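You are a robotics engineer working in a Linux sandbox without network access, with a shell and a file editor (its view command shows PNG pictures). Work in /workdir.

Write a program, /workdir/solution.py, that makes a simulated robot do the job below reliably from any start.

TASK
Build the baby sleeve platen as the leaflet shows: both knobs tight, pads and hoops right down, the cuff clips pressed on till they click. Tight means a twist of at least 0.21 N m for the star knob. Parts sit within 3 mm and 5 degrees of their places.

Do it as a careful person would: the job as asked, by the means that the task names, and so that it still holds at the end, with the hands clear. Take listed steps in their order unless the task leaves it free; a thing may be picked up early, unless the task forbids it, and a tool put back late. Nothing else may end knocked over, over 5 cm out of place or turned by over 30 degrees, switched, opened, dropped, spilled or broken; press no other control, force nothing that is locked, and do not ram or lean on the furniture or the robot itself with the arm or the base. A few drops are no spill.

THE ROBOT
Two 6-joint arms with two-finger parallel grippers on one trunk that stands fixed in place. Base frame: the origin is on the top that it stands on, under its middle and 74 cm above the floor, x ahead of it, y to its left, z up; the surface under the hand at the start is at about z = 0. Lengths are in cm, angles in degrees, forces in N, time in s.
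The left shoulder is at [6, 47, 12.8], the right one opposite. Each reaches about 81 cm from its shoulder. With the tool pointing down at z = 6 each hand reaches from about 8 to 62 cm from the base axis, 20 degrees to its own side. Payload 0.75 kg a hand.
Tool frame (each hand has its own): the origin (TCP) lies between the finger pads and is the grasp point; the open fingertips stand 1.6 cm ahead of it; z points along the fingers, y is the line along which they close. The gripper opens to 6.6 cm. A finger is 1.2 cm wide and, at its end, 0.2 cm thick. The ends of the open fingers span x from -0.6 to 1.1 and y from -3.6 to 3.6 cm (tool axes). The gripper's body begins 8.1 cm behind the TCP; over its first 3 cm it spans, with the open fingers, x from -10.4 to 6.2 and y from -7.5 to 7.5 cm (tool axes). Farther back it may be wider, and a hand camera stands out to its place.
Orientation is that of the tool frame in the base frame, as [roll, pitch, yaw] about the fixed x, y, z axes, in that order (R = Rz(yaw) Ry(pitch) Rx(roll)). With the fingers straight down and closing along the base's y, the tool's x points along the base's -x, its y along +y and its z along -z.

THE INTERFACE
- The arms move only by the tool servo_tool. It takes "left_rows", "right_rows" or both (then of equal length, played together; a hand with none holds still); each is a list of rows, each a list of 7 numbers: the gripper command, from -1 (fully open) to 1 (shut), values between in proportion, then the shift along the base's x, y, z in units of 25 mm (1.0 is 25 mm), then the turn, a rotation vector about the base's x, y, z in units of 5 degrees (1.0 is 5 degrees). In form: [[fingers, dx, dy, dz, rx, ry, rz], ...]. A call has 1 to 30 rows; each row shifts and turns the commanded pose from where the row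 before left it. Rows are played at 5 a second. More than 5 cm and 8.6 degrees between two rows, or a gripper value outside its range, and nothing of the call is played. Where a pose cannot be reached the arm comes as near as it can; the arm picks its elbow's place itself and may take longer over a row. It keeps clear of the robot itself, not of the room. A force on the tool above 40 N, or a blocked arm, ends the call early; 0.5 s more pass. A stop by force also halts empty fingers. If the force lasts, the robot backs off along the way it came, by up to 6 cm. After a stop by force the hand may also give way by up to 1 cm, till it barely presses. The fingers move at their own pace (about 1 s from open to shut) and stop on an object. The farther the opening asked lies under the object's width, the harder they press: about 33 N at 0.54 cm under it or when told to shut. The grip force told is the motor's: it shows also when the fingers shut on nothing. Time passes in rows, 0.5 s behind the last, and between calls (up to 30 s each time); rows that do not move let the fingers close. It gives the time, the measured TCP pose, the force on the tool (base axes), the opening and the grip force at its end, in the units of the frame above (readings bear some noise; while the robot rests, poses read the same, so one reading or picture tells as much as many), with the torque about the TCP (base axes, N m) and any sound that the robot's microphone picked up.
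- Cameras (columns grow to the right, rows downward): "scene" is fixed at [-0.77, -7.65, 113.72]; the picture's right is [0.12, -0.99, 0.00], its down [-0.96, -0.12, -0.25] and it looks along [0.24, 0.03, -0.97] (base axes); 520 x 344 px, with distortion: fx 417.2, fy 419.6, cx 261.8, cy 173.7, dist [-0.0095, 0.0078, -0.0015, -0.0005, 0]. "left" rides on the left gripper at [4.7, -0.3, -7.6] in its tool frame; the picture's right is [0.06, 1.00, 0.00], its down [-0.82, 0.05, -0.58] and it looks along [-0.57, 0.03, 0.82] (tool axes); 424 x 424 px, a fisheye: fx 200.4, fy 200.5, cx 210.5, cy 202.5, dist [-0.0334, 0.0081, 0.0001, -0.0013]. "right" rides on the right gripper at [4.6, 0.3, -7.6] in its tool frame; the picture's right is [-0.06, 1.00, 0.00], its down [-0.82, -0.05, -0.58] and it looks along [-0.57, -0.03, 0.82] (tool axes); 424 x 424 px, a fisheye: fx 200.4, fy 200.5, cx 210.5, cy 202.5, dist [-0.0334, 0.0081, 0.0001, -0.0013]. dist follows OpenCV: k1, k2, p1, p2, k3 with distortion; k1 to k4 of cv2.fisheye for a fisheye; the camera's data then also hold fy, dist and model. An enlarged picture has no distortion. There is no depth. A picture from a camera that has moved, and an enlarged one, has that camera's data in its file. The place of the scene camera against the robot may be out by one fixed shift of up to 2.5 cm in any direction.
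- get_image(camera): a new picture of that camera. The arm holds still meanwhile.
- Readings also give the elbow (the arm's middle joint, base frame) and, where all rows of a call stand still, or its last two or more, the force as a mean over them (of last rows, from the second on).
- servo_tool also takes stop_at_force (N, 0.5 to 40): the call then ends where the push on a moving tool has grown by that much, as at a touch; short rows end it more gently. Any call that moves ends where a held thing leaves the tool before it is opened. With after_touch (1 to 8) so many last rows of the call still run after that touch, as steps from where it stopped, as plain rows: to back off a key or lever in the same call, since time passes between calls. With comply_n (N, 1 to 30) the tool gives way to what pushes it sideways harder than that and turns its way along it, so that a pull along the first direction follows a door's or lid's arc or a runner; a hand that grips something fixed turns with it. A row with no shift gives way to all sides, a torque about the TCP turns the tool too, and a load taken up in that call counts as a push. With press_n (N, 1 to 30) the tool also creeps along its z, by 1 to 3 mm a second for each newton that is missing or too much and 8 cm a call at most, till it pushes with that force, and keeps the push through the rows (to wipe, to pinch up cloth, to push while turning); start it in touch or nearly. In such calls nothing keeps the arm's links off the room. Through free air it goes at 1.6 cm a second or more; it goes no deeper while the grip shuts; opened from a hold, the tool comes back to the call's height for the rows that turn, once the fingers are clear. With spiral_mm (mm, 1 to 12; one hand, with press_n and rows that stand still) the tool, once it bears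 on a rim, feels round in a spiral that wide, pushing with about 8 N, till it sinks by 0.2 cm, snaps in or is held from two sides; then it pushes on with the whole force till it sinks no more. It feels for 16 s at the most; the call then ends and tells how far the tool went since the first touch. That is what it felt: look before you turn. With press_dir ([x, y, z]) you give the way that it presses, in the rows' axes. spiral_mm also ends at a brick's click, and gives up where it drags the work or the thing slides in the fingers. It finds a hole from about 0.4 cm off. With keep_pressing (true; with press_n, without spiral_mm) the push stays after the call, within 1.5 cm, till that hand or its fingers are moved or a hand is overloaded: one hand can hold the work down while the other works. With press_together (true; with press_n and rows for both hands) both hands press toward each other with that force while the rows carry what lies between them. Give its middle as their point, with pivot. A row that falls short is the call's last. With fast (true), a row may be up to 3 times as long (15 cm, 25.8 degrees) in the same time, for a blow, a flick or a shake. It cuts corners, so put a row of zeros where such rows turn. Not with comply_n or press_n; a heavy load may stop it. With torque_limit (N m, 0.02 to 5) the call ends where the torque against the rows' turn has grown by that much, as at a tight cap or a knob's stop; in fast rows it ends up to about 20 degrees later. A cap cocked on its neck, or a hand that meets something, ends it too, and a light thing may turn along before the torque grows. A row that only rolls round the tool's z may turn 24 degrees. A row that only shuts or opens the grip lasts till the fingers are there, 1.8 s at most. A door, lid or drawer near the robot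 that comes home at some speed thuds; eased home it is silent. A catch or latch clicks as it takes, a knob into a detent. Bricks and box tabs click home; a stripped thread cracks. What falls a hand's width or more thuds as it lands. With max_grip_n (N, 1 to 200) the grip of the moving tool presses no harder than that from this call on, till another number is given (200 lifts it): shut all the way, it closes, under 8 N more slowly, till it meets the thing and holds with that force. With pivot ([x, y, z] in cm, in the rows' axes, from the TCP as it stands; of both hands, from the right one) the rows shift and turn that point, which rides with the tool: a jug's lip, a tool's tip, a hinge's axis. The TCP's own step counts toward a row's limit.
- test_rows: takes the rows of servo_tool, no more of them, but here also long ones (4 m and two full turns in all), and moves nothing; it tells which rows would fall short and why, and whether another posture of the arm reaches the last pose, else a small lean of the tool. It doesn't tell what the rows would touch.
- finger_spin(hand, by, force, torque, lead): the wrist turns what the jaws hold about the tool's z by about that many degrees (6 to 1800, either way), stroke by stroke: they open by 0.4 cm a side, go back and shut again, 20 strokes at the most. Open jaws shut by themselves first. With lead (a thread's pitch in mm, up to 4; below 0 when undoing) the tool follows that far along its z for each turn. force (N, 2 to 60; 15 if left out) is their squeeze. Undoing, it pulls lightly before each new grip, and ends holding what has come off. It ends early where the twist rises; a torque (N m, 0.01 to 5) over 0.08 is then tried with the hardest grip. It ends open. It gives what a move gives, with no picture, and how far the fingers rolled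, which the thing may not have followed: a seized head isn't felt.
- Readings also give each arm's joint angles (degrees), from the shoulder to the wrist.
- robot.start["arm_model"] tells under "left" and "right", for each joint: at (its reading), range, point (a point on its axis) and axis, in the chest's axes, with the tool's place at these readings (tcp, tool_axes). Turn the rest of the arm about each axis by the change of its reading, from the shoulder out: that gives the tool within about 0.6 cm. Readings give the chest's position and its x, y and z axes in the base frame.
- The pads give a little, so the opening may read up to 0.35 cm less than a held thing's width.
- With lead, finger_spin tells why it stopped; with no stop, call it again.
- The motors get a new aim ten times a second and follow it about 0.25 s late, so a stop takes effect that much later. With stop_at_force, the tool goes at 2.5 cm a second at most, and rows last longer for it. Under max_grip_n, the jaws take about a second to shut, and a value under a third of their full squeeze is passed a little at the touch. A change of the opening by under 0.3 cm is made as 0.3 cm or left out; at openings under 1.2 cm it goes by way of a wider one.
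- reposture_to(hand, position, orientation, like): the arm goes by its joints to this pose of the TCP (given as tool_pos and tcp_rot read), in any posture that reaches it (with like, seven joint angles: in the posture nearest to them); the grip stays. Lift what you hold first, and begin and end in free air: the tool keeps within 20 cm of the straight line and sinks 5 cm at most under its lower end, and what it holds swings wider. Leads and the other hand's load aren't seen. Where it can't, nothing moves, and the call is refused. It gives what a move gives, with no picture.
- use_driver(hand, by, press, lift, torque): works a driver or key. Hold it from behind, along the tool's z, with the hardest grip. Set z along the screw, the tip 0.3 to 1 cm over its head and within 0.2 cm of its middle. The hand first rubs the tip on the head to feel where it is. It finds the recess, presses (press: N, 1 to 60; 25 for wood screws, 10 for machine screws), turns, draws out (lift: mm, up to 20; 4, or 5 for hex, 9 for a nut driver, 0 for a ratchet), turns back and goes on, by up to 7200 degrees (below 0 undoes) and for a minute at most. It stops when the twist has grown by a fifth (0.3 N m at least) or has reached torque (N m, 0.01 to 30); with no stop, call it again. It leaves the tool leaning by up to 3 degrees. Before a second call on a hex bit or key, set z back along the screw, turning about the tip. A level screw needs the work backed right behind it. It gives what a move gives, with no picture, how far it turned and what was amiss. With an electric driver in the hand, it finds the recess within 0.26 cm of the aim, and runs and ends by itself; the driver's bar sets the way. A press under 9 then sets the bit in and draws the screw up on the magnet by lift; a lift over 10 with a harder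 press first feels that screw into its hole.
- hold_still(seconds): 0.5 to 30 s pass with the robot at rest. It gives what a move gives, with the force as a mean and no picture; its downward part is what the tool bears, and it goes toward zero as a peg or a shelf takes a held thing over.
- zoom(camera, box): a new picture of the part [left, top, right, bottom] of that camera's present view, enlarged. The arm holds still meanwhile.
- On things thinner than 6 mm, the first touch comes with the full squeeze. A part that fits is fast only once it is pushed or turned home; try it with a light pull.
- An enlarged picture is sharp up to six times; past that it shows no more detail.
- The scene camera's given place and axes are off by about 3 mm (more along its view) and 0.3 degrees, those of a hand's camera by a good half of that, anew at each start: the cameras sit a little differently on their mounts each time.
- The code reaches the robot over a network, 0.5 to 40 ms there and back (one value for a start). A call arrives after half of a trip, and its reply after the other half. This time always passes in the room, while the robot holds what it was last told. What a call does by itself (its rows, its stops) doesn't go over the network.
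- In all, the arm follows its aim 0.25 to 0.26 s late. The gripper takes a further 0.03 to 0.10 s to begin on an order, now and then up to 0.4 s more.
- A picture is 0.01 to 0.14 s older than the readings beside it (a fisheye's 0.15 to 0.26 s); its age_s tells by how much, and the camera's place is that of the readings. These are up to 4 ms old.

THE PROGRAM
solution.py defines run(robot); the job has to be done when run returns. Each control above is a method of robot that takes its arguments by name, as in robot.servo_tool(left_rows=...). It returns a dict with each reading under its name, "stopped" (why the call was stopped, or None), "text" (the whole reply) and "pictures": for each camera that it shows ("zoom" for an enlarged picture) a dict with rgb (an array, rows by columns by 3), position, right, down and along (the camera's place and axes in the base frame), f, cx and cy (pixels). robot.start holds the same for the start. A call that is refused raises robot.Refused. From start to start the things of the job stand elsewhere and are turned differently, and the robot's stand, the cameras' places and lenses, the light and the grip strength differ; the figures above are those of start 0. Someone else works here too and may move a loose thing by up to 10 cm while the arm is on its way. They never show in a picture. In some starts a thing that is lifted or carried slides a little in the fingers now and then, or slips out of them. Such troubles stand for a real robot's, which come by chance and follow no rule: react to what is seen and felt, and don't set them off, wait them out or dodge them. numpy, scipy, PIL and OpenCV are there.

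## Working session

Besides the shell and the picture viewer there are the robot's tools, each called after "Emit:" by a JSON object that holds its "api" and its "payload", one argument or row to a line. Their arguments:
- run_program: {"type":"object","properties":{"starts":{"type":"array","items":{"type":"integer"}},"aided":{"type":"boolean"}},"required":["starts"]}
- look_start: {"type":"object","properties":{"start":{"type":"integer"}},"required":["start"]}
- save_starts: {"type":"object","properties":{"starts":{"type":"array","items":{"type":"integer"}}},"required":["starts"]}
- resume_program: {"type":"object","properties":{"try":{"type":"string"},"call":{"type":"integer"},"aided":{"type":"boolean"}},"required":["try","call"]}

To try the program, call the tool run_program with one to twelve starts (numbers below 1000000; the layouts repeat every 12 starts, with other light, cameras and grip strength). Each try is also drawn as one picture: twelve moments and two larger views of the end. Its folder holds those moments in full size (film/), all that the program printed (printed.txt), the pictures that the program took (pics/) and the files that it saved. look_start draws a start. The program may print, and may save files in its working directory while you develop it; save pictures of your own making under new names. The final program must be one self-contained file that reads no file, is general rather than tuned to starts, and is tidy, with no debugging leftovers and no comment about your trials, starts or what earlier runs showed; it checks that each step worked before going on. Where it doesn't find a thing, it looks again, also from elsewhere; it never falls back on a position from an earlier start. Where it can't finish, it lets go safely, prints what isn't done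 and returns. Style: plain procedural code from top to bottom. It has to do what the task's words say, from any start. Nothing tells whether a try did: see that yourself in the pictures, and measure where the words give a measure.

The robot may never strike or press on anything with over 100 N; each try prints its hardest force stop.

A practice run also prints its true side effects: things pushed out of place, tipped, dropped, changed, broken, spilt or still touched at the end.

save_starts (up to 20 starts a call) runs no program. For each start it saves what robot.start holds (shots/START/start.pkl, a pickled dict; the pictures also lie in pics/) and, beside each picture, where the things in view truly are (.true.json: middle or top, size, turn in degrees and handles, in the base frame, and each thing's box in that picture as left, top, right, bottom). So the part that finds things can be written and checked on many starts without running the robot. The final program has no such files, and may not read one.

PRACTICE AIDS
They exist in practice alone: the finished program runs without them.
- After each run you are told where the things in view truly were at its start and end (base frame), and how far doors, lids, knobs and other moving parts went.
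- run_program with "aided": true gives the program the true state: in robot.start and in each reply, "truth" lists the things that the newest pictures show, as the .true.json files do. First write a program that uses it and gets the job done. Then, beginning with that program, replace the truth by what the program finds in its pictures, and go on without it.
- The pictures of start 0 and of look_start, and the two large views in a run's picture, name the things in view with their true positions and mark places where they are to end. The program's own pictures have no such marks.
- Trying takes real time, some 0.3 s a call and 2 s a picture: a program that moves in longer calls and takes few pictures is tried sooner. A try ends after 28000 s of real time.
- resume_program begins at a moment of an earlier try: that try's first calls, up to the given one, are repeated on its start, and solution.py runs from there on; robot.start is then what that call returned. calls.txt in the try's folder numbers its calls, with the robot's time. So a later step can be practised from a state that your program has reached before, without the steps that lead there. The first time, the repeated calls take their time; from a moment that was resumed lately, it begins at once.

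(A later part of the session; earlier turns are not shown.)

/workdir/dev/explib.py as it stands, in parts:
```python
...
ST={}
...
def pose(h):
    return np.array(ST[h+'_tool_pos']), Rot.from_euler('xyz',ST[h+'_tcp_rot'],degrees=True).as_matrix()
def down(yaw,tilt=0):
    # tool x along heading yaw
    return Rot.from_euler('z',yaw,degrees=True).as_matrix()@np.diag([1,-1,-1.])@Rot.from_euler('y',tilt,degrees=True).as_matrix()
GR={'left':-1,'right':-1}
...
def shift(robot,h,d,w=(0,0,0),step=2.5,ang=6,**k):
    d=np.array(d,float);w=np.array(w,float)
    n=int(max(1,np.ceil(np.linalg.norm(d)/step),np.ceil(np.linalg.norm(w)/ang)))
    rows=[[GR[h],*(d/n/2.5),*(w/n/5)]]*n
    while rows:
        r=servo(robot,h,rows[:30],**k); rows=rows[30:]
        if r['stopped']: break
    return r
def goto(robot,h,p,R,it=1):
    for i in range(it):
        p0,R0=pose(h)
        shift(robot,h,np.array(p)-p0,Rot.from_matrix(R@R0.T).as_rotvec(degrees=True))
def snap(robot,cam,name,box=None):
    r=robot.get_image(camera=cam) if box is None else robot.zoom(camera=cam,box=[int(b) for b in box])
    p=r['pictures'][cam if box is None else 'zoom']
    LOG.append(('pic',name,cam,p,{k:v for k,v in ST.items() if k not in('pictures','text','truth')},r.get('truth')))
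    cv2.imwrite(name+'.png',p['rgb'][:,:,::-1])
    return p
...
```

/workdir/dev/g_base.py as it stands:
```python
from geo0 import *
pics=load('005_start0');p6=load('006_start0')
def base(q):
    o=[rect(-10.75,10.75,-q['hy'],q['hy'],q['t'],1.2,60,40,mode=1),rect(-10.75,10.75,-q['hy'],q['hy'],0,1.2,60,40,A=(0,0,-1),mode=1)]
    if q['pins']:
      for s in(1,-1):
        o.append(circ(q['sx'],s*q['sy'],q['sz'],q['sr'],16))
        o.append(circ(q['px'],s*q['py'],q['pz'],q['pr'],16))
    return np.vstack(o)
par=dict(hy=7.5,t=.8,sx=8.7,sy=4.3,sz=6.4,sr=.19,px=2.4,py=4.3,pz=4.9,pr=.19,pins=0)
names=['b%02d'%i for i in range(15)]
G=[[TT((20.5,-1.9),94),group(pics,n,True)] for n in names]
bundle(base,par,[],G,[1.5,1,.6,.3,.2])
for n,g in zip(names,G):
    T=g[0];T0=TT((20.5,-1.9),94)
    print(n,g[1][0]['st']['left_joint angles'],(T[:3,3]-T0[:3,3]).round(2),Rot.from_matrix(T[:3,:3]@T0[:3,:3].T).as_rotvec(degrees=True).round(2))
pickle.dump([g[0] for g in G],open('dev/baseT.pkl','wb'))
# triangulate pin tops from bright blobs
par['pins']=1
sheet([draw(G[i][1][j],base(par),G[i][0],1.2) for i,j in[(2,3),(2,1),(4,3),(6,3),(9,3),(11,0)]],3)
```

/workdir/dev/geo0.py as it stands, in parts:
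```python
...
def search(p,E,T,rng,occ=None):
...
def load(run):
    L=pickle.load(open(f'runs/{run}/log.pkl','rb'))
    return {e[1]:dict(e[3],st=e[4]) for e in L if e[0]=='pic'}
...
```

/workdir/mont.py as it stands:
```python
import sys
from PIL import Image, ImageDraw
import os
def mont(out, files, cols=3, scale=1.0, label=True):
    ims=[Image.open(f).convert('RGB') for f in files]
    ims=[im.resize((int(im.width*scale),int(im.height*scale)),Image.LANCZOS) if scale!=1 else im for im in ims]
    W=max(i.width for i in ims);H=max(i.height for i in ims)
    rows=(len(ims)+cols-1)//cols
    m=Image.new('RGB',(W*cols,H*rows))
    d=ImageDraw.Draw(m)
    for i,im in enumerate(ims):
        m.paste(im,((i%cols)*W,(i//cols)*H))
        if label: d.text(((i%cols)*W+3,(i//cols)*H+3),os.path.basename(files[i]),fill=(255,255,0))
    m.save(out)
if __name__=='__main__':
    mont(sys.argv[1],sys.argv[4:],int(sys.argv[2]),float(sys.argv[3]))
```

View /workdir/m.png

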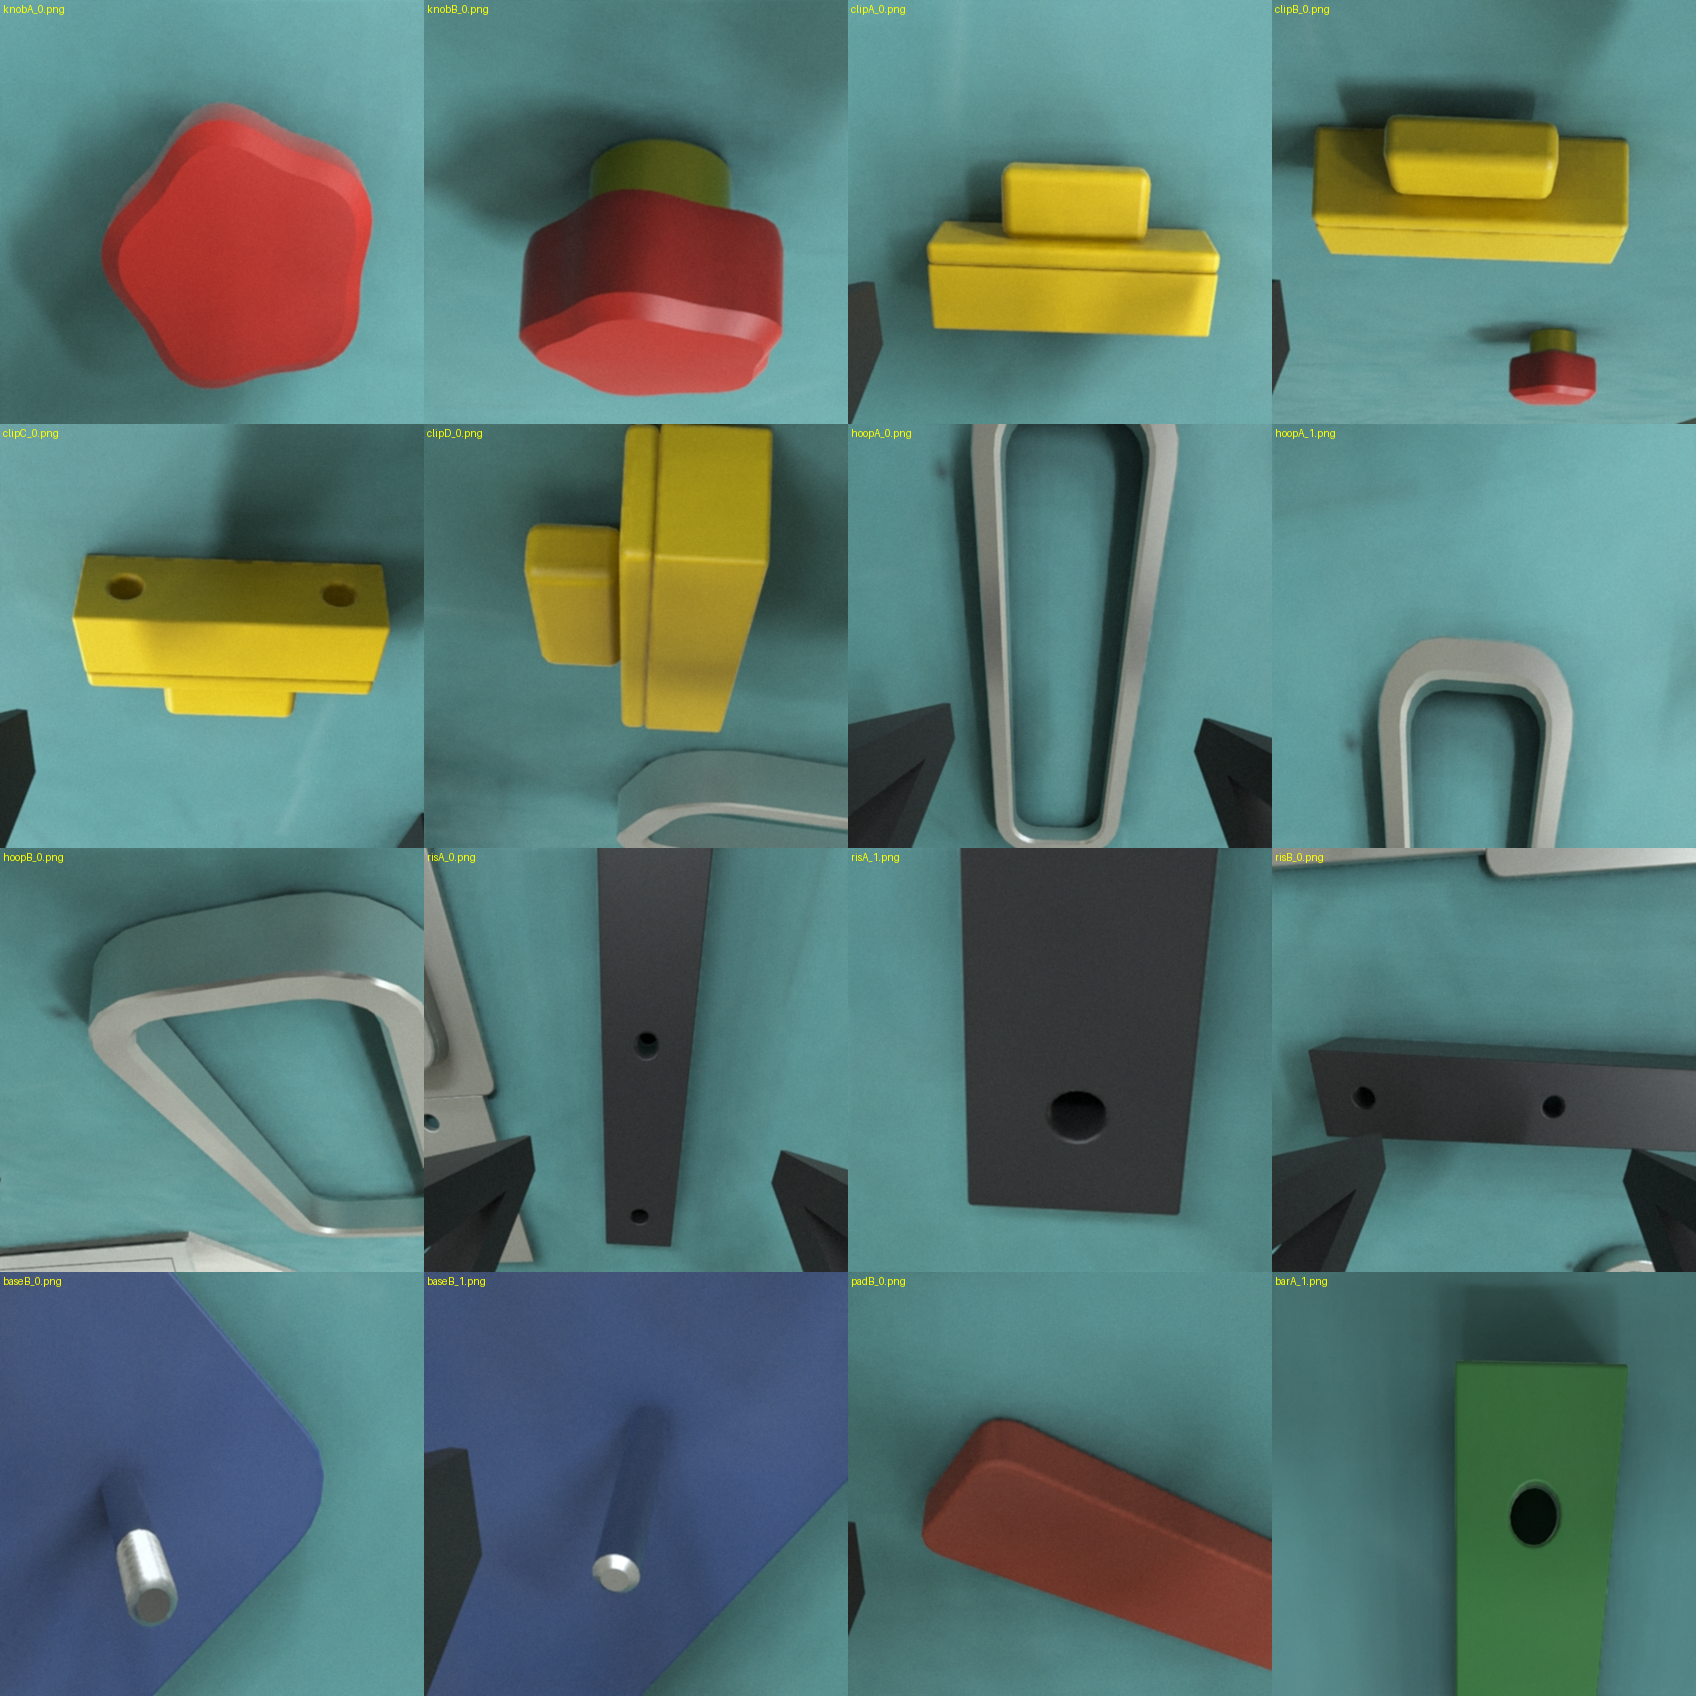

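```bash
cd /workdir
python3 dev/g_base.py
```

```text
{}
median res [0.52, 0.16, 0.18, 0.15, 0.16, 0.16, 0.21, 0.23, 0.22, 0.17, 0.2, 0.26, 0.38, 0.16, 0.25, 1.3, 1.31, 0.2, 0.13, 0.39, 0.22, 0.11, 0.12, 0.51, 0.35, 0.23, 0.1, 0.51, 0.47, 0.17]
b00 [70.6, 20.0, 0.0, 75.7, 0.2, 84.4, -15.4] [ 0.19 -0.93  0.15] [-1.29 -1.23  0.31]
b01 [70.7, 20.0, 0.0, 75.7, 0.0, 84.1, -15.5] [ 0.21 -0.87  0.2 ] [-1.34 -1.04  0.48]
b02 [72.3, 28.8, 0.0, 69.2, -0.2, 81.9, -13.8] [ 0.11 -0.91  0.15] [-1.17 -1.65  0.5 ]
b03 [71.8, 24.7, 0.0, 75.9, -0.4, 79.5, 32.2] [ 0.04 -0.55  0.24] [-0.45 -3.59  0.39]
b04 [71.8, 24.5, 0.0, 76.2, -0.3, 79.0, 72.2] [-0.19 -0.68  0.27] [-1.63 -1.31  0.45]
b05 [71.8, 24.5, 0.0, 75.8, -0.2, 79.0, 121.9] [-0.37 -0.98  0.29] [-1.93 -1.    0.52]
b06 [71.8, 24.8, 0.0, 75.8, -0.2, 79.2, 165.8] [-0.26 -0.88  0.2 ] [-1.18 -1.24  0.33]
b07 [71.0, 25.5, 0.0, 75.5, 0.4, 79.1, 71.0] [ 0.03 -0.64  0.11] [-1.9  -1.74  0.46]
b08 [71.5, 25.5, 0.0, 74.8, 0.2, 79.8, -69.2] [ 0.11 -1.24 -0.09] [-1.59 -1.01  0.38]
b09 [71.5, 24.8, 0.0, 76.1, -0.1, 79.2, -108.6] [-0.01 -0.99  0.32] [-1.36 -1.5   0.4 ]
b10 [72.4, 35.3, 0.0, 58.6, -5.9, 110.7, -14.3] [ 0.22 -0.91 -0.04] [-1.58 -1.85  0.46]
b11 [68.4, 9.4, 0.0, 98.8, 10.2, 48.1, -22.4] [ 0.19 -0.06  0.61] [-3.05 -1.41  1.24]
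b12 [76.5, 10.5, 0.0, 81.9, 0.3, 84.8, -10.1] [ 0.14 -0.6   0.57] [-2.32 -0.31  0.2 ]
b13 [61.9, 21.6, 0.0, 65.4, -0.2, 93.0, -24.3] [ 0.44 -0.99  0.07] [-1.54 -1.58  0.63]
b14 [66.8, 4.1, 0.0, 82.6, 0.1, 93.5, -19.3] [ 0.51 -0.99  0.62] [-1.45 -0.77  0.66]
```

```bash
cd /workdir; cat > dev/k0.py <<'EOF'
import pickle,numpy as np
from scipy.spatial.transform import Rotation as Rot
np.set_printoptions(suppress=True,precision=2,linewidth=200)
s=pickle.load(open('shots/0/start.pkl','rb'))
IDX=[0,1,3,4,5,6]
def fk(m,q):
    T=np.eye(4);J=[]
    for i,k in enumerate(IDX):
        a=np.array(m['axis'][k]);a/=np.linalg.norm(a);p=np.array(m['point'][k])+[0,0,12.8]
        J.append((T[:3,:3]@a,T[:3,:3]@p+T[:3,3]))
        R=Rot.from_rotvec(a*np.radians(q[i]-m['at'][k])).as_matrix()
        S=np.eye(4);S[:3,:3]=R;S[:3,3]=p-R@p;T=T@S
    E=np.eye(4);E[:3,:3]=Rot.from_matrix(np.array(m['tool_axes']).T).as_matrix();E[:3,3]=np.array(m['tcp'])+[0,0,12.8]
    T=T@E
    return T,np.array([[*np.cross(a,T[:3,3]-p)*np.pi/180,*a] for a,p in J]).T
def err(T,S): return np.r_[S[:3,3]-T[:3,3],Rot.from_matrix(S[:3,:3]@T[:3,:3].T).as_rotvec(degrees=True)]
def ik(m,S,q):
    q=np.array(q,float)
    for i in range(8):
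        T,J=fk(m,q);q+=np.linalg.lstsq(J,err(T,S),rcond=1e-4)[0]
    return q
def rd(st,h):
    T=np.eye(4);T[:3,:3]=Rot.from_euler('xyz',st[h+'_tcp_rot'],degrees=True).as_matrix();T[:3,3]=st[h+'_tool_pos'];return T
if __name__=='__main__':
  m=s['arm_model']['left']
  L=pickle.load(open('runs/005_start0/log.pkl','rb'))
  C=rd(s,'left')
  es=[]
  for n,e in enumerate([e for e in L if e[0]=='servo']):
    for r in e[2]:
        C[:3,3]+=np.array(r[1:4])*2.5;C[:3,:3]=Rot.from_rotvec(np.array(r[4:])*5,degrees=True).as_matrix()@C[:3,:3]
    st=e[3];q=np.array(st['left_joint angles'])[IDX];T=rd(st,'left')
    es.append(err(fk(m,q)[0],T))
    qm=ik(m,T,q);qc=ik(m,C,q)
    if n<50 or n>=92: print(n,qm,qc-qm)
  print(np.mean(es,0),np.std(es,0))
EOF
python3 dev/k0.py
```

```text
0 [61.18  7.69 93.72 -0.09 78.74  1.75] [ 0.33  0.88 -1.51  0.1   0.53 -0.29]
1 [61.59  8.97 91.87 -0.09 79.42  1.66] [ 0.24  0.49 -1.19  0.19  0.4  -0.49]
2 [61.59  9.12 91.44 -0.09 79.69  1.55] [ 0.12  0.42 -0.89  0.19  0.16 -0.52]
3 [61.58  9.15 91.41 -0.09 79.7   1.55] [-0.    0.49 -0.98  0.19  0.18 -0.63]
4 [61.55  9.29 91.31 -0.09 79.65  1.22] [-0.1   0.43 -1.    0.2   0.26 -0.43]
5 [61.56  9.24 91.38 -0.1  79.53  1.23] [-0.23  0.57 -1.19  0.2   0.41 -0.56]
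6 [61.44  9.57 90.95 -0.09 79.73  1.01] [-0.23  0.34 -0.89  0.2   0.25 -0.47]
7 [61.42  9.6  90.91 -0.09 79.75  0.99] [-0.34  0.39 -0.97  0.2   0.27 -0.57]
8 [61.26  9.68 90.82 -0.1  79.75  0.83] [-0.3   0.41 -1.01  0.2   0.3  -0.53]
9 [61.1   9.78 90.58 -0.1  79.89  0.67] [-0.26  0.4  -0.9   0.2   0.2  -0.49]
10 [61.08  9.79 90.57 -0.1  79.89  0.65] [-0.37  0.48 -1.01  0.2   0.23 -0.6 ]
11 [61.08  9.82 90.55 -0.1  79.88  0.65] [-0.49  0.54 -1.12  0.2   0.27 -0.72]
12 [61.07  9.82 90.52 -0.1  79.9   0.63] [-0.35  0.45 -0.96  0.2   0.21 -0.59]
13 [61.06  9.85 90.49 -0.1  79.91  0.63] [-0.22  0.33 -0.8   0.2   0.17 -0.46]
14 [61.06  9.78 90.58 -0.1  79.79  0.63] [-0.1   0.3  -0.77  0.2   0.26 -0.34]
15 [61.06  9.85 90.49 -0.1  79.91  0.63] [ 0.02  0.15 -0.55  0.2   0.1  -0.21]
16 [61.05  9.8  90.58 -0.1  79.77  0.62] [ 0.16  0.11 -0.52  0.2   0.21 -0.08]
17 [61.06  9.81 90.56 -0.1  79.78  0.62] [ 0.28  0.   -0.37  0.2   0.17  0.04]
18 [61.18  9.81 90.58 -0.1  79.76  0.65] [ 0.27 -0.08 -0.27  0.2   0.15  0.14]
19 [61.29  9.84 90.57 -0.1  79.73  0.76] [ 0.29 -0.21 -0.14  0.2   0.15  0.15]
20 [61.48  9.81 90.72 -0.09 79.72  0.95] [ 0.22 -0.26 -0.16  0.2   0.12  0.09]
21 [61.48  9.86 90.65 -0.09 79.84  0.94] [ 0.35 -0.4   0.02  0.19 -0.03  0.22]
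22 [61.56  9.82 90.7  -0.09 79.83  1.02] [ 0.15 -0.27 -0.15  0.19  0.02  0.01]
23 [61.56  9.79 90.74 -0.09 79.82  1.03] [ 0.02 -0.16 -0.31  0.19  0.06 -0.12]
24 [61.55  9.76 90.78 -0.09 79.81  1.02] [-0.09 -0.04 -0.47  0.19  0.11 -0.23]
25 [61.55  9.74 90.82 -0.09 79.7   1.02] [-0.22  0.08 -0.63  0.2   0.25 -0.35]
26 [61.5   9.75 90.8  -0.1  79.6   1.07] [-0.3   0.15 -0.74  0.2   0.38 -0.53]
27 [61.32  9.78 90.76 -0.1  79.61  0.89] [-0.24  0.22 -0.83  0.2   0.4  -0.47]
28 [61.21  9.77 90.75 -0.1  79.63  0.68] [-0.24  0.32 -0.94  0.2   0.42 -0.38]
29 [61.15  9.79 90.73 -0.1  79.64  0.72] [-0.31  0.39 -1.04  0.2   0.45 -0.55]
30 [61.03  9.77 90.77 -0.1  79.61  0.5 ] [-0.31  0.5  -1.21  0.2   0.51 -0.45]
31 [60.94  9.83 90.65 -0.1  79.67  0.41] [-0.35  0.53 -1.22  0.2   0.48 -0.48]
32 [60.84  9.75 90.75 -0.1  79.54  0.31] [-0.32  0.44 -1.09  0.2   0.55 -0.45]
33 [60.83  9.76 90.73 -0.1  79.56  0.3 ] [-0.37  0.27 -0.84  0.2   0.47 -0.51]
34 [60.6   9.8  90.66 -0.1  79.6   0.07] [-0.22  0.07 -0.55  0.2   0.37 -0.35]
35 [60.6   9.8  90.67 -0.1  79.58  0.07] [-0.29 -0.09 -0.34  0.2   0.33 -0.42]
36 [60.53  9.76 90.94 -0.1  79.55 -0.  ] [-0.29 -0.22 -0.38  0.2   0.3  -0.42]
37 [60.44  9.72 91.21 -0.1  79.42 -0.09] [-0.26 -0.34 -0.43  0.2   0.37 -0.4 ]
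38 [60.38  9.78 91.32 -0.1  79.35 -0.15] [-0.28 -0.56 -0.32  0.2   0.38 -0.42]
39 [60.33  9.69 91.46 -0.1  79.4  -0.2 ] [-0.3  -0.64 -0.24  0.2   0.28 -0.44]
40 [60.16  9.42 91.79 -0.1  79.24 -0.37] [-0.2  -0.53 -0.35  0.21  0.38 -0.34]
41 [60.12  9.39 91.9  -0.1  79.26 -0.41] [-0.23 -0.65 -0.24  0.21  0.29 -0.36]
42 [60.11  9.37 91.92 -0.1  79.26 -0.42] [-0.15 -0.48 -0.48  0.21  0.36 -0.29]
43 [60.11  9.37 91.92 -0.1  79.26 -0.42] [-0.08 -0.31 -0.7   0.21  0.42 -0.21]
44 [60.11  9.37 91.92 -0.1  79.26 -0.42] [-0.   -0.15 -0.92  0.21  0.47 -0.14]
45 [60.1   9.31 91.98 -0.1  79.15 -0.43] [ 0.08  0.07 -1.2   0.21  0.63 -0.06]
46 [60.1   9.3  91.96 -0.1  79.19 -0.43] [ 0.15  0.24 -1.4   0.21  0.66  0.01]
47 [60.09  9.35 91.56 -0.1  79.44 -0.44] [ 0.23  0.35 -1.22  0.2   0.47  0.09]
48 [60.11  9.35 91.49 -0.1  79.42 -0.42] [ 0.28  0.52 -1.38  0.2   0.55  0.14]
49 [60.23  9.32 91.3  -0.1  79.44 -0.4 ] [ 0.22  0.72 -1.41  0.2   0.59  0.19]
92 [ 70.38  18.6   76.73   0.49  84.02 -15.12] [ 0.2   0.86 -1.82 -0.14  0.72 -0.58]
93 [ 70.53  19.98  75.76   0.28  84.38 -15.44] [ 0.44  0.53 -1.36 -0.42  0.5  -0.42]
94 [ 70.68  20.02  75.68   0.16  84.49 -15.49] [ 0.53  0.17 -0.8  -0.59  0.16 -0.21]
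95 [ 70.76  20.    75.81   0.02  84.14 -15.5 ] [ 0.56 -0.17 -0.37 -0.62  0.17  0.01]
96 [ 72.21  27.76  71.13   0.06  81.28 -14.55] [ 0.61  0.79 -2.   -0.71  0.74  0.8 ]
97 [ 72.34  28.77  69.23  -0.18  81.91 -13.78] [ 0.57  0.79 -1.83 -0.54  0.73  0.83]
98 [72.4  26.77 74.21 -0.89 80.45 32.  ] [-0.21 -0.99 -0.41  0.31  0.18  0.43]
99 [71.82 24.65 75.93 -0.39 79.37 32.15] [-0.47 -0.87 -0.4   0.74  0.14 -0.19]
100 [71.78 24.52 76.18 -1.11 79.58 72.14] [-0.31 -0.8  -0.35  0.99 -0.45 -0.28]
101 [71.82 24.52 76.19 -0.28 79.   72.22] [-0.57 -0.58 -0.52  1.33 -0.16 -0.99]
102 [ 71.82  24.52  75.81  -1.13  79.89 121.47] [-0.24 -0.76  0.3   1.04 -1.58 -0.08]
103 [ 71.84  24.55  75.78  -0.25  79.01 121.94] [-0.51 -0.59  0.56  1.33 -1.36 -0.52]
104 [ 71.73  24.71  75.85  -0.26  79.65 165.33] [-0.13 -0.93  1.3   0.23 -2.51  0.5 ]
105 [ 71.78  24.81  75.81  -0.19  79.3  165.77] [-0.34 -1.01  1.52  0.42 -2.59  0.24]
106 [70.94 25.48 75.18  1.18 81.09 71.87] [-0.4   0.14 -0.7   0.93 -0.57 -1.07]
107 [70.95 25.44 75.59  0.46 79.03 71.01] [ 0.2  -0.56 -0.29  0.54 -0.32 -0.64]
108 [ 70.99  25.44  74.14   1.38  82.7  -69.07] [ 0.85  0.48 -1.24 -1.06 -0.25  0.08]
109 [ 71.5   25.47  74.79   0.13  79.91 -69.17] [ 0.92 -0.27  0.04 -1.28 -0.9   0.83]
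110 [  71.5    25.4    76.2     0.8    79.09 -108.51] [ 0.57 -1.33  0.48 -1.09 -1.51  0.27]
111 [  71.53   24.85   76.08   -0.1    79.25 -108.6 ] [ 0.6  -1.44  0.4  -1.03 -1.51  0.38]
112 [ 73.51  35.3   56.47  -8.16 113.71 -15.49] [ 0.07  0.98 -1.53 -0.23  0.67  0.39]
113 [ 72.37  35.28  58.69  -5.87 110.62 -14.31] [ 0.21  0.14 -0.68 -0.39  0.42  0.31]
114 [ 68.6    9.87  98.73   9.53  48.77 -21.79] [ 0.18 -0.44 -0.49 -0.51 -0.19  0.39]
115 [ 68.41   9.44  98.77  10.17  48.19 -22.44] [ 0.27 -0.41 -0.63 -0.9   0.01  0.3 ]
116 [ 76.51  10.48  81.96   0.22  84.6  -10.04] [ 1.36  1.28 -3.16 -0.89  4.05  1.2 ]
117 [ 76.48  10.52  81.89   0.3   84.75 -10.08] [ 2.46  2.71 -5.12 -1.07  7.51  2.75]
118 [ 61.91  21.45  66.     0.25  92.49 -23.83] [ 2.41  2.25 -4.86 -2.45  7.43  2.08]
119 [ 61.9   21.62  65.47  -0.24  92.96 -24.26] [ 2.31  2.19 -4.67 -2.26  7.27  2.06]
120 [ 66.8    5.32  81.46  -0.24  93.61 -19.46] [ 2.69  1.04 -2.9  -1.57  6.49  2.74]
121 [ 66.8    4.13  82.52   0.14  93.56 -19.34] [ 2.73  1.09 -2.81 -1.72  6.19  2.89]
[-0.01  0.   -0.01  0.01  0.01 -0.  ] [0.02 0.02 0.03 0.06 0.03 0.05]
```

```bash
cd /workdir; cat > dev/e3.py <<'EOF'
def run(robot):
    ST.update(robot.start)
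    h='left'
    goto(robot,h,[25,20,12],down(140),2)
    def test(p,R,g=-1):
        p0,R0=pose(h)
        w=Rot.from_matrix(R@R0.T).as_rotvec(degrees=True)
        mid=np.array([25,p[1],p[2]])
        rows=[[g,*((mid-p0)/2.5),*(w/5)],[g,*((np.array(p)-mid)/2.5),0,0,0]]
        return robot.test_rows(left_rows=[[float(v) for v in r] for r in rows])['text']
    print(test([15,6,20],down(94)))
    print(test([5,0,6],down(94)))
    print(test([25,-20,6],down(94)))
    for g in(-1,0.2):
      for z in (6,12):
        for yaw in (0,45,90,135,180):
            out=[]
            for y in (10,5,0,-5):
                t=test([4,y,z],down(yaw),g)
                out.append(t[:75])
            print(g,z,yaw,out)
    goto(robot,h,[25,0,12],down(90),2)
    for i in range(16):
        r=shift(robot,h,[-1,0,0])
        print(pose(h)[0],ST['left_tcp_rot'],r['text'][:150].split('t:')[0])
    snap(robot,'scene','sc')
EOF
cat dev/explib.py dev/e3.py > solution.py
```

```text
(no output)
```

Emit:
{"api": "run_program", "payload": {
  "starts": [0]
}}

```text
start 0: the program ran to its end; ended at 21 s after 104 calls; force stops 0; side effects: none; picture: runs/007_start0/film.png
truly, at the start (base frame, cm): platen base middle [20.5, -1.9, 3.2], turned 94.0 degrees; bed riser middle [28.1, 26.2, 1.5], turned -87.0 degrees; sleeve bed middle [18.5, 25.5, 0.8], turned -81.0 degrees; bed pad middle [44.2, 3.2, 0.5], turned -171.0 degrees; small hoop middle [44.4, 30.7, 0.7], turned 171.0 degrees; bed riser middle [1.6, -26.8, 1.5], turned -70.0 degrees; sleeve bed middle [23.1, -33.6, 0.8], turned -85.0 degrees; bed pad middle [34.9, -15.5, 0.5], turned -100.0 degrees; small hoop middle [38.7, -35.5, 0.7], turned 175.0 degrees; bridge bar middle [42.7, -18.2, 0.5],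 turned -180.0 degrees; cuff clip middle [34.6, 42.1, 0.8], turned -172.0 degrees; star knob middle [46.5, 46.5, 1.2], turned -146.0 degrees; cuff clip middle [38.8, -48.4, 0.8], turned -112.0 degrees; star knob middle [44.9, -48.5, 1.2], turned -3.0 degrees; folded teal shirt middle [36.2, 89.7, 6.5], turned -90.0 degrees
truly, at the end (base frame, cm): platen base middle [20.5, -1.9, 3.2], turned 94.0 degrees; bed riser middle [28.1, 26.2, 1.5], turned -87.0 degrees; sleeve bed middle [18.5, 25.5, 0.8], turned -81.0 degrees; bed pad middle [44.2, 3.2, 0.5], turned -171.0 degrees; small hoop middle [44.4, 30.7, 0.7], turned 171.0 degrees; bed riser middle [1.6, -26.8, 1.5], turned -70.0 degrees; sleeve bed middle [23.1, -33.6, 0.8], turned -85.0 degrees; bed pad middle [34.9, -15.5, 0.5], turned -100.0 degrees; small hoop middle [38.7, -35.5, 0.7], turned 175.0 degrees; bridge bar middle [42.7, -18.2, 0.5], turned -180.0 degrees; cuff clip middle [34.6, 42.1, 0.8], turned -172.0 degrees; star knob middle [46.5, 46.5, 1.2], turned -146.0 degrees; cuff clip middle [38.8, -48.4, 0.8], turned -112.0 degrees; star knob middle [44.9, -48.5, 1.2], turned -3.0 degrees
e arm would meet the robot's bo", "left hand would fall short: row 2 (row 2: the arm would meet the robot's bo", "left hand would fall short: row 2 (row 2: the arm would meet the robot's bo"]
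0.2 12 0 ["left hand would fall short: row 2 (row 2: the arm would meet the robot's bo", "left hand would fall short: row 2 (row 2: the arm would meet the robot's bo", "left hand would fall short: row 2 (row 2: the arm would meet the robot's bo", "left hand would fall short: row 2 (row 2: the arm would meet the robot's bo"]
0.2 12 45 ["left hand would fall short: row 2 (row 2: the arm would meet the robot's bo", "left hand would fall short: row 2 (row 2: the arm would meet the robot's bo", "left hand would fall short: row 2 (row 2: the arm would meet the robot's bo", "left hand would fall short: row 2 (row 2: the arm would meet the robot's bo"]
0.2 12 90 ["left hand would fall short: row 2 (row 2: the arm would meet the robot's bo", "left hand would fall short: row 2 (row 2: the arm would meet the robot's bo", "left hand would fall short: row 2 (row 2: the arm would meet the robot's bo", "left hand would fall short: row 2 (row 2: the arm would meet the robot's bo"]
0.2 12 135 ["left hand would fall short: row 2 (row 2: the arm would meet the robot's bo", "left hand would fall short: row 2 (row 2: the arm would meet the robot's bo", "left hand would fall short: row 2 (row 2: the arm would meet the robot's bo", "left hand would fall short: row 2 (row 2: the arm would meet the robot's bo"]
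0.2 12 180 ["left hand would fall short: row 2 (row 2: the arm would meet the robot's bo", "left hand would fall short: row 2 (row 2: the arm would meet the robot's bo", "left hand would fall short: row 2 (row 2: the arm would meet the robot's bo", "left hand would fall short: row 2 (row 2: the arm would meet the robot's bo"]
[24.23 -0.34 11.42] [-179.8, -0.5, 89.2] 
[23.15 -0.35 11.1 ] [-179.7, -0.9, 89.1] 
[22.29 -0.37 11.11] [-179.7, -0.9, 89.2] 
[21.19 -0.39 11.18] [-179.8, -0.8, 89.2] 
[20.17 -0.31 11.23] [-179.8, -0.8, 89.2] 
[19.16 -0.35 11.26] [-179.8, -0.9, 89.1] 
[18.07 -0.39 11.3 ] [-179.8, -0.9, 89.1] 
[17.48 -0.39 11.29] [-179.9, -0.8, 89.2] 
[17.47 -0.38 11.29] [-179.9, -0.8, 89.2] 
[17.47 -0.37 11.3 ] [-179.9, -0.8, 89.2] 
[17.47 -0.37 11.31] [-179.9, -0.8, 89.3] 
[17.46 -0.37 11.31] [-179.9, -0.8, 89.3] 
[17.45 -0.36 11.32] [-179.9, -0.8, 89.3] 
[17.45 -0.36 11.33] [-179.9, -0.8, 89.3] 
[17.44 -0.35 11.33] [-179.9, -0.8, 89.3] 
[17.44 -0.35 11.34] [-179.9, -0.8, 89.3]
```

```bash
cd /workdir; head -3 runs/007_start0/printed.txt; sed -n '4,23p' runs/007_start0/printed.txt | grep -c "robot's bo"; python3 mont.py m.png 2 1.3 runs/007_start0/sc.png runs/007_start0/film/11*.png; python3 -c "
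from PIL import Image
print(Image.open('runs/007_start0/film.png').size)"
```

```text
left hand would fall short: row 2 (row 2: the arm would meet the robot's body; short by 0.5 cm and 0.0 degrees; no clear posture reaches the last pose from here; it does with the tool turned by [-1.0, 15.0, 0.0] degrees about the base axes)
left hand would fall short: row 2 (row 2: the arm would meet the robot's body; short by 11.9 cm and 0.0 degrees; no clear posture reaches the last pose from here)
left hand would fall short: row 1, 2 (row 1: the arm is stretched; short by 11.9 cm and 13.0 degrees; no clear posture reaches the last pose from here)
20
(1280, 1000)
```

View /workdir/runs/007_start0/film.png

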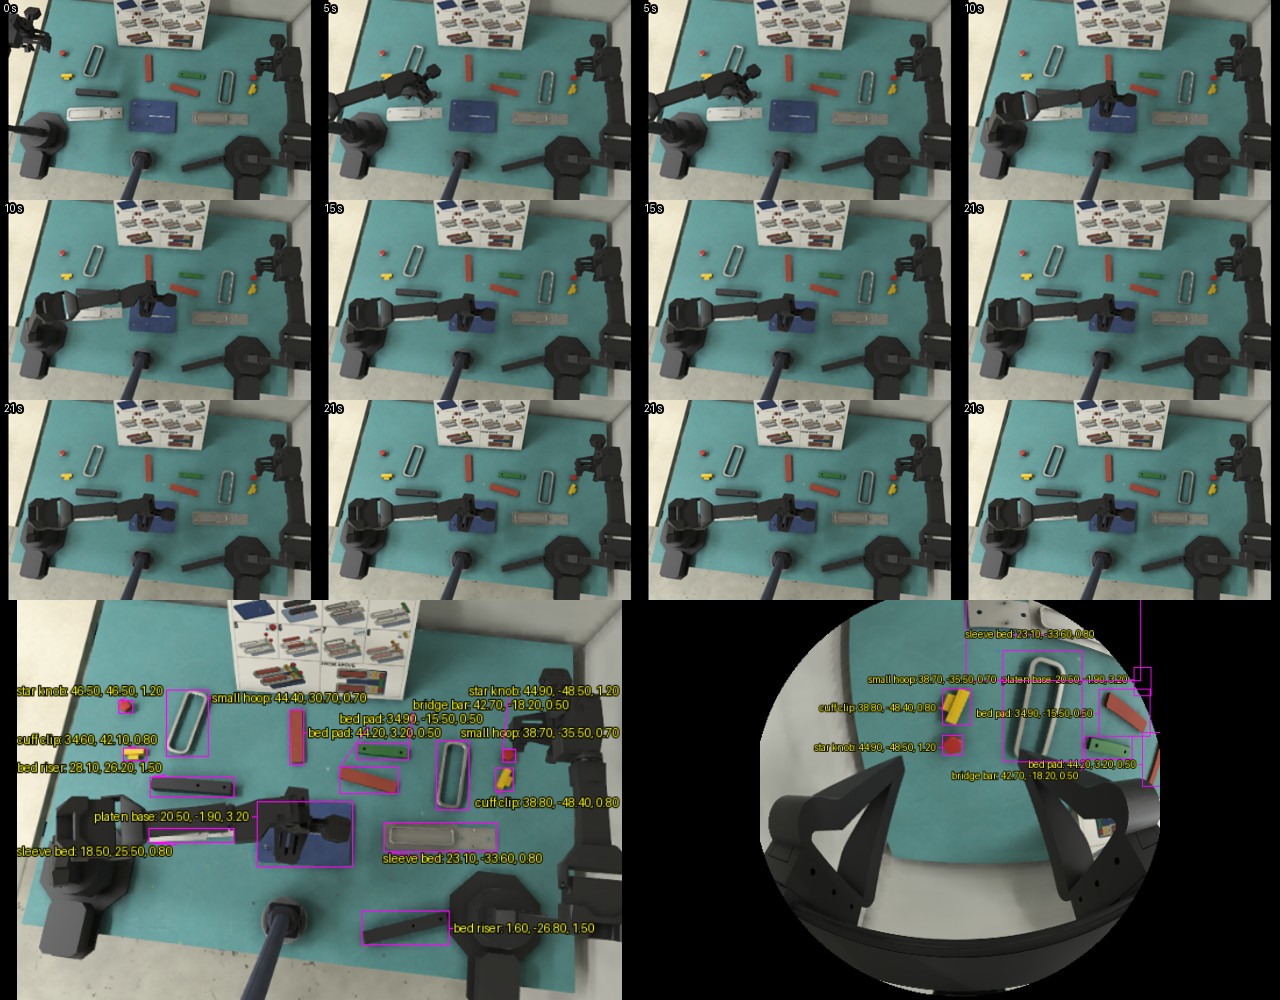

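```bash
cd /workdir; cat > dev/e3.py <<'EOF'
import re
def run(robot):
    ST.update(robot.start)
    h='left'
    goto(robot,h,[25,10,12],down(110),2)
    res=[]
    def test(p,R,g=-1):
        p0,R0=pose(h)
        w=Rot.from_matrix(R@R0.T).as_rotvec(degrees=True)
        mid=np.array([25,p[1],p[2]])
        rows=[[g,*((mid-p0)/2.5),*(w/5)],[g,*((np.array(p)-mid)/2.5),0,0,0]]
        t=robot.test_rows(left_rows=[[float(v) for v in r] for r in rows])['text']
        m=re.search(r'row (\d): ([^;]*); short by ([\d.]+) cm and ([\d.]+)',t)
        return (p[0]+float(m[3]) if m[1]=='2' and 'body' in m[2] else t[:90]) if m else 0
    for g in(-1,0.2):
      GR[h]=g
      shift(robot,h,[0,0,0]);shift(robot,h,[0,0,0])
      for z in ((2,7,12) if g<0 else (7,)):
        for yaw in (0,45,90,135,180,225,270,-45):
            out=[]
            for y in (25,20,15,10,5,0,-5):
                t=test([0,y,z],down(yaw),g)
                out.append(round(t,1) if not isinstance(t,str) else 'x')
                res.append((g,z,yaw,y,t))
            print(g,z,yaw,out)
    pickle.dump(res,open('keep.pkl','wb'))
EOF
cat dev/explib.py dev/e3.py > solution.py
```

```text
(no output)
```

Emit:
{"api": "run_program", "payload": {
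  "starts": [0]
}}

```text
start 0: the program ran to its end; ended at 13 s after 230 calls; force stops 0; side effects: none; picture: runs/008_start0/film.png
truly, at the start (base frame, cm): platen base middle [20.5, -1.9, 3.2], turned 94.0 degrees; bed riser middle [28.1, 26.2, 1.5], turned -87.0 degrees; sleeve bed middle [18.5, 25.5, 0.8], turned -81.0 degrees; bed pad middle [44.2, 3.2, 0.5], turned -171.0 degrees; small hoop middle [44.4, 30.7, 0.7], turned 171.0 degrees; bed riser middle [1.6, -26.8, 1.5], turned -70.0 degrees; sleeve bed middle [23.1, -33.6, 0.8], turned -85.0 degrees; bed pad middle [34.9, -15.5, 0.5], turned -100.0 degrees; small hoop middle [38.7, -35.5, 0.7], turned 175.0 degrees; bridge bar middle [42.7, -18.2, 0.5], turned -180.0 degrees; cuff clip middle [34.6, 42.1, 0.8], turned -172.0 degrees; star knob middle [46.5, 46.5, 1.2], turned -146.0 degrees; cuff clip middle [38.8, -48.4, 0.8], turned -112.0 degrees; star knob middle [44.9, -48.5, 1.2], turned -3.0 degrees; folded teal shirt middle [36.2, 89.7, 6.5], turned -90.0 degrees
truly, at the end (base frame, cm): platen base middle [20.5, -1.9, 3.2], turned 94.0 degrees; bed riser middle [28.1, 26.2, 1.5], turned -87.0 degrees; sleeve bed middle [18.5, 25.5, 0.8], turned -81.0 degrees; bed pad middle [44.2, 3.2, 0.5], turned -171.0 degrees; small hoop middle [44.4, 30.7, 0.7], turned 171.0 degrees; bed riser middle [1.6, -26.8, 1.5], turned -70.0 degrees; sleeve bed middle [23.1, -33.6, 0.8], turned -85.0 degrees; bed pad middle [34.9, -15.5, 0.5], turned -100.0 degrees; small hoop middle [38.7, -35.5, 0.7], turned 175.0 degrees; bridge bar middle [42.7, -18.2, 0.5], turned -180.0 degrees; cuff clip middle [34.6, 42.1, 0.8], turned -172.0 degrees; star knob middle [46.5, 46.5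, 1.2], turned -146.0 degrees; cuff clip middle [38.8, -48.4, 0.8], turned -112.0 degrees; star knob middle [44.9, -48.5, 1.2], turned -3.0 degrees; leaflet middle [65.3, -0.6, 13.3], turned -87.0 degrees
-1 2 0 [10.9, 12.1, 13.2, 14.4, 15.6, 16.8, 18.1]
-1 2 45 [10.9, 12.0, 13.2, 14.3, 15.6, 16.8, 17.9]
-1 2 90 [11.3, 12.2, 13.4, 14.5, 15.7, 16.9, 18.1]
-1 2 135 [11.6, 12.7, 13.8, 15.0, 16.1, 17.3, 18.5]
-1 2 180 [11.8, 12.9, 14.1, 15.2, 16.4, 17.5, 18.7]
-1 2 225 [11.9, 13.1, 14.2, 15.4, 16.4, 17.6, 18.7]
-1 2 270 [11.2, 12.3, 13.6, 14.6, 15.9, 17.1, 18.2]
-1 2 -45 [10.8, 12.0, 13.3, 14.3, 15.5, 16.8, 17.9]
-1 7 0 [10.9, 12.1, 13.2, 14.4, 15.6, 16.8, 18.1]
-1 7 45 [10.9, 12.0, 13.2, 14.3, 15.6, 16.8, 17.9]
-1 7 90 [11.3, 12.2, 13.4, 14.5, 15.7, 16.9, 18.1]
-1 7 135 [11.6, 12.7, 13.8, 14.9, 16.1, 17.3, 18.5]
-1 7 180 [11.8, 12.9, 14.1, 15.2, 16.4, 17.5, 18.7]
-1 7 225 [11.9, 13.1, 14.2, 15.4, 16.4, 17.6, 18.7]
-1 7 270 [11.2, 12.3, 13.6, 14.6, 15.9, 17.1, 18.2]
-1 7 -45 [10.8, 12.0, 13.3, 14.3, 15.5, 16.8, 17.9]
-1 12 0 [10.9, 12.1, 13.2, 14.4, 15.6, 16.8, 18.1]
-1 12 45 [10.9, 12.0, 13.2, 14.3, 15.6, 16.8, 17.9]
-1 12 90 [11.3, 12.2, 13.4, 14.6, 15.7, 16.9, 18.1]
-1 12 135 [11.6, 12.7, 13.8, 14.9, 16.1, 17.3, 18.5]
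-1 12 180 [11.8, 12.9, 14.1, 15.2, 16.4, 17.5, 18.7]
-1 12 225 [11.9, 13.1, 14.2, 15.4, 16.4, 17.6, 18.7]
-1 12 270 [11.2, 12.3, 13.6, 14.6, 15.9, 17.1, 18.2]
-1 12 -45 [10.8, 12.0, 13.3, 14.3, 15.5, 16.8, 17.9]
0.2 7 0 [11.1, 12.3, 13.5, 14.6, 15.9, 17.0, 18.2]
0.2 7 45 [11.1, 12.1, 13.4, 14.5, 15.7, 17.0, 18.1]
0.2 7 90 [11.3, 12.3, 13.4, 14.5, 15.7, 16.9, 18.1]
0.2 7 135 [11.4, 12.5, 13.8, 14.9, 16.0, 17.2, 18.4]
0.2 7 180 [11.6, 12.9, 14.0, 15.1, 16.2, 17.5, 18.6]
0.2 7 225 [11.9, 13.1, 14.2, 15.3, 16.4, 17.5, 18.7]
0.2 7 270 [11.2, 12.5, 13.6, 14.8, 16.0, 17.1, 18.3]
0.2 7 -45 [10.9, 12.2, 13.3, 14.5, 15.8, 16.9, 18.1]
```

```bash
cd /workdir; cat > dev/e3.py <<'EOF'
import re
def run(robot):
    ST.update(robot.start)
    for h,s in(('left',1),('right',-1)):
        goto(robot,h,[25,22*s,12],down(180-60*s),2)
        def test(p,R,g=-1):
            p0,R0=pose(h)
            w=Rot.from_matrix(R@R0.T).as_rotvec(degrees=True)
            rows=[[g,*((np.array(p)-p0)/2.5),*(w/5)]]
            return robot.test_rows(**{h+'_rows':[[float(v) for v in r] for r in rows]})['text']
        for r in (24,):
          for a in (70,76,80,85,90,95,100,110,120):
            p=[6+r*np.cos(np.radians(a)),s*(47-r*np.sin(np.radians(a))),4]
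            print(h,r,a,np.round(p,1),test(p,down(180-a*s))[22:])
    for h,s in(('left',1),('right',-1)):
        try:
            r=robot.reposture_to(hand=h,position=[2,24*s,12],orientation=[180,0,180-100*s])
            ST.update(r);print(r['text'][:60],ST[h+'_tool_pos'],ST[h+'_joint angles'])
        except robot.Refused as e: print('refused',e)
    snap(robot,'scene','sc')
    snap(robot,'scene','sc1',[0,150,180,330])
    snap(robot,'scene','sc2',[340,180,520,344])
EOF
cat dev/explib.py dev/e3.py > solution.py
```

```text
(no output)
```

Emit:
{"api": "run_program", "payload": {
  "starts": [0]
}}

```text
start 0: the program ran to its end; ended at 8 s after 27 calls; force stops 0; side effects: none; picture: runs/009_start0/film.png
truly, at the start (base frame, cm): platen base middle [20.5, -1.9, 3.2], turned 94.0 degrees; bed riser middle [28.1, 26.2, 1.5], turned -87.0 degrees; sleeve bed middle [18.5, 25.5, 0.8], turned -81.0 degrees; bed pad middle [44.2, 3.2, 0.5], turned -171.0 degrees; small hoop middle [44.4, 30.7, 0.7], turned 171.0 degrees; bed riser middle [1.6, -26.8, 1.5], turned -70.0 degrees; sleeve bed middle [23.1, -33.6, 0.8], turned -85.0 degrees; bed pad middle [34.9, -15.5, 0.5], turned -100.0 degrees; small hoop middle [38.7, -35.5, 0.7], turned 175.0 degrees; bridge bar middle [42.7, -18.2, 0.5], turned -180.0 degrees; cuff clip middle [34.6, 42.1, 0.8], turned -172.0 degrees; star knob middle [46.5, 46.5, 1.2], turned -146.0 degrees; cuff clip middle [38.8, -48.4, 0.8], turned -112.0 degrees; star knob middle [44.9, -48.5, 1.2], turned -3.0 degrees; folded teal shirt middle [36.2, 89.7, 6.5], turned -90.0 degrees
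truly, at the end (base frame, cm): platen base middle [20.5, -1.9, 3.2], turned 94.0 degrees; bed riser middle [28.1, 26.2, 1.5], turned -87.0 degrees; sleeve bed middle [18.5, 25.5, 0.8], turned -81.0 degrees; bed pad middle [44.2, 3.2, 0.5], turned -171.0 degrees; small hoop middle [44.4, 30.7, 0.7], turned 171.0 degrees; bed riser middle [1.6, -26.8, 1.5], turned -70.0 degrees; sleeve bed middle [23.1, -33.6, 0.8], turned -85.0 degrees; bed pad middle [34.9, -15.5, 0.5], turned -100.0 degrees; small hoop middle [38.7, -35.5, 0.7], turned 175.0 degrees; bridge bar middle [42.7, -18.2, 0.5], turned -180.0 degrees; cuff clip middle [34.6, 42.1, 0.8], turned -172.0 degrees; star knob middle [46.5, 46.5, 1.2], turned -146.0 degrees; cuff clip middle [38.8, -48.4, 0.8], turned -112.0 degrees; star knob middle [44.9, -48.5, 1.2], turned -3.0 degrees; leaflet middle [65.3, -0.6, 13.3], turned -87.0 degrees
 degrees; no clear posture reaches the last pose from here; it does with the tool turned by [3.0, 30.0, -1.0] degrees about the base axes)
left 24 100 [ 1.8 23.4  4. ] hort: row 1 (row 1: the arm would meet the robot's body; short by 10.5 cm and 17.0 degrees; no clear posture reaches the last pose from here; it does with the tool turned by [-17.0, 25.0, -1.0] degrees about the base axes)
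left 24 110 [-2.2 24.4  4. ] hort: row 1 (row 1: the arm would meet the robot's body; short by 14.3 cm and 26.0 degrees; no clear posture reaches the last pose from here)
left 24 120 [-6.  26.2  4. ] hort: row 1 (row 1: the arm would meet the robot's body; short by 18.1 cm and 34.0 degrees; no clear posture reaches the last pose from here)
right 24 70 [ 14.2 -24.4   4. ] 
right 24 76 [ 11.8 -23.7   4. ] 
right 24 80 [ 10.2 -23.4   4. ] short: row 1 (row 1: the arm would meet the robot's body; short by 1.7 cm and 2.0 degrees; no clear posture reaches the last pose from here; it does with the tool turned by [-9.0, 12.0, 0.0] degrees about the base axes)
right 24 85 [  8.1 -23.1   4. ] short: row 1 (row 1: the arm would meet the robot's body; short by 4.0 cm and 5.0 degrees; no clear posture reaches the last pose from here; it does with the tool turned by [1.0, 15.0, 0.0] degrees about the base axes)
right 24 90 [  6. -23.   4.] short: row 1 (row 1: the arm would meet the robot's body; short by 6.2 cm and 9.0 degrees; no clear posture reaches the last pose from here; it does with the tool turned by [0.0, 30.0, 1.0] degrees about the base axes)
right 24 95 [  3.9 -23.1   4. ] short: row 1 (row 1: the arm would meet the robot's body; short by 8.4 cm and 13.0 degrees; no clear posture reaches the last pose from here; it does with the tool turned by [-3.0, 30.0, 1.0] degrees about the base axes)
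right 24 100 [  1.8 -23.4   4. ] short: row 1 (row 1: the arm would meet the robot's body; short by 10.6 cm and 17.0 degrees; no clear posture reaches the last pose from here; it does with the tool turned by [17.0, 25.0, 1.0] degrees about the base axes)
right 24 110 [ -2.2 -24.4   4. ] short: row 1 (row 1: the arm would meet the robot's body; short by 14.6 cm and 26.0 degrees; no clear posture reaches the last pose from here)
right 24 120 [ -6.  -26.2   4. ] short: row 1 (row 1: the arm would meet the robot's body; short by 18.1 cm and 34.0 degrees; no clear posture reaches the last pose from here)
refused it found no way there; nothing moved
refused it found no way there; nothing moved
```

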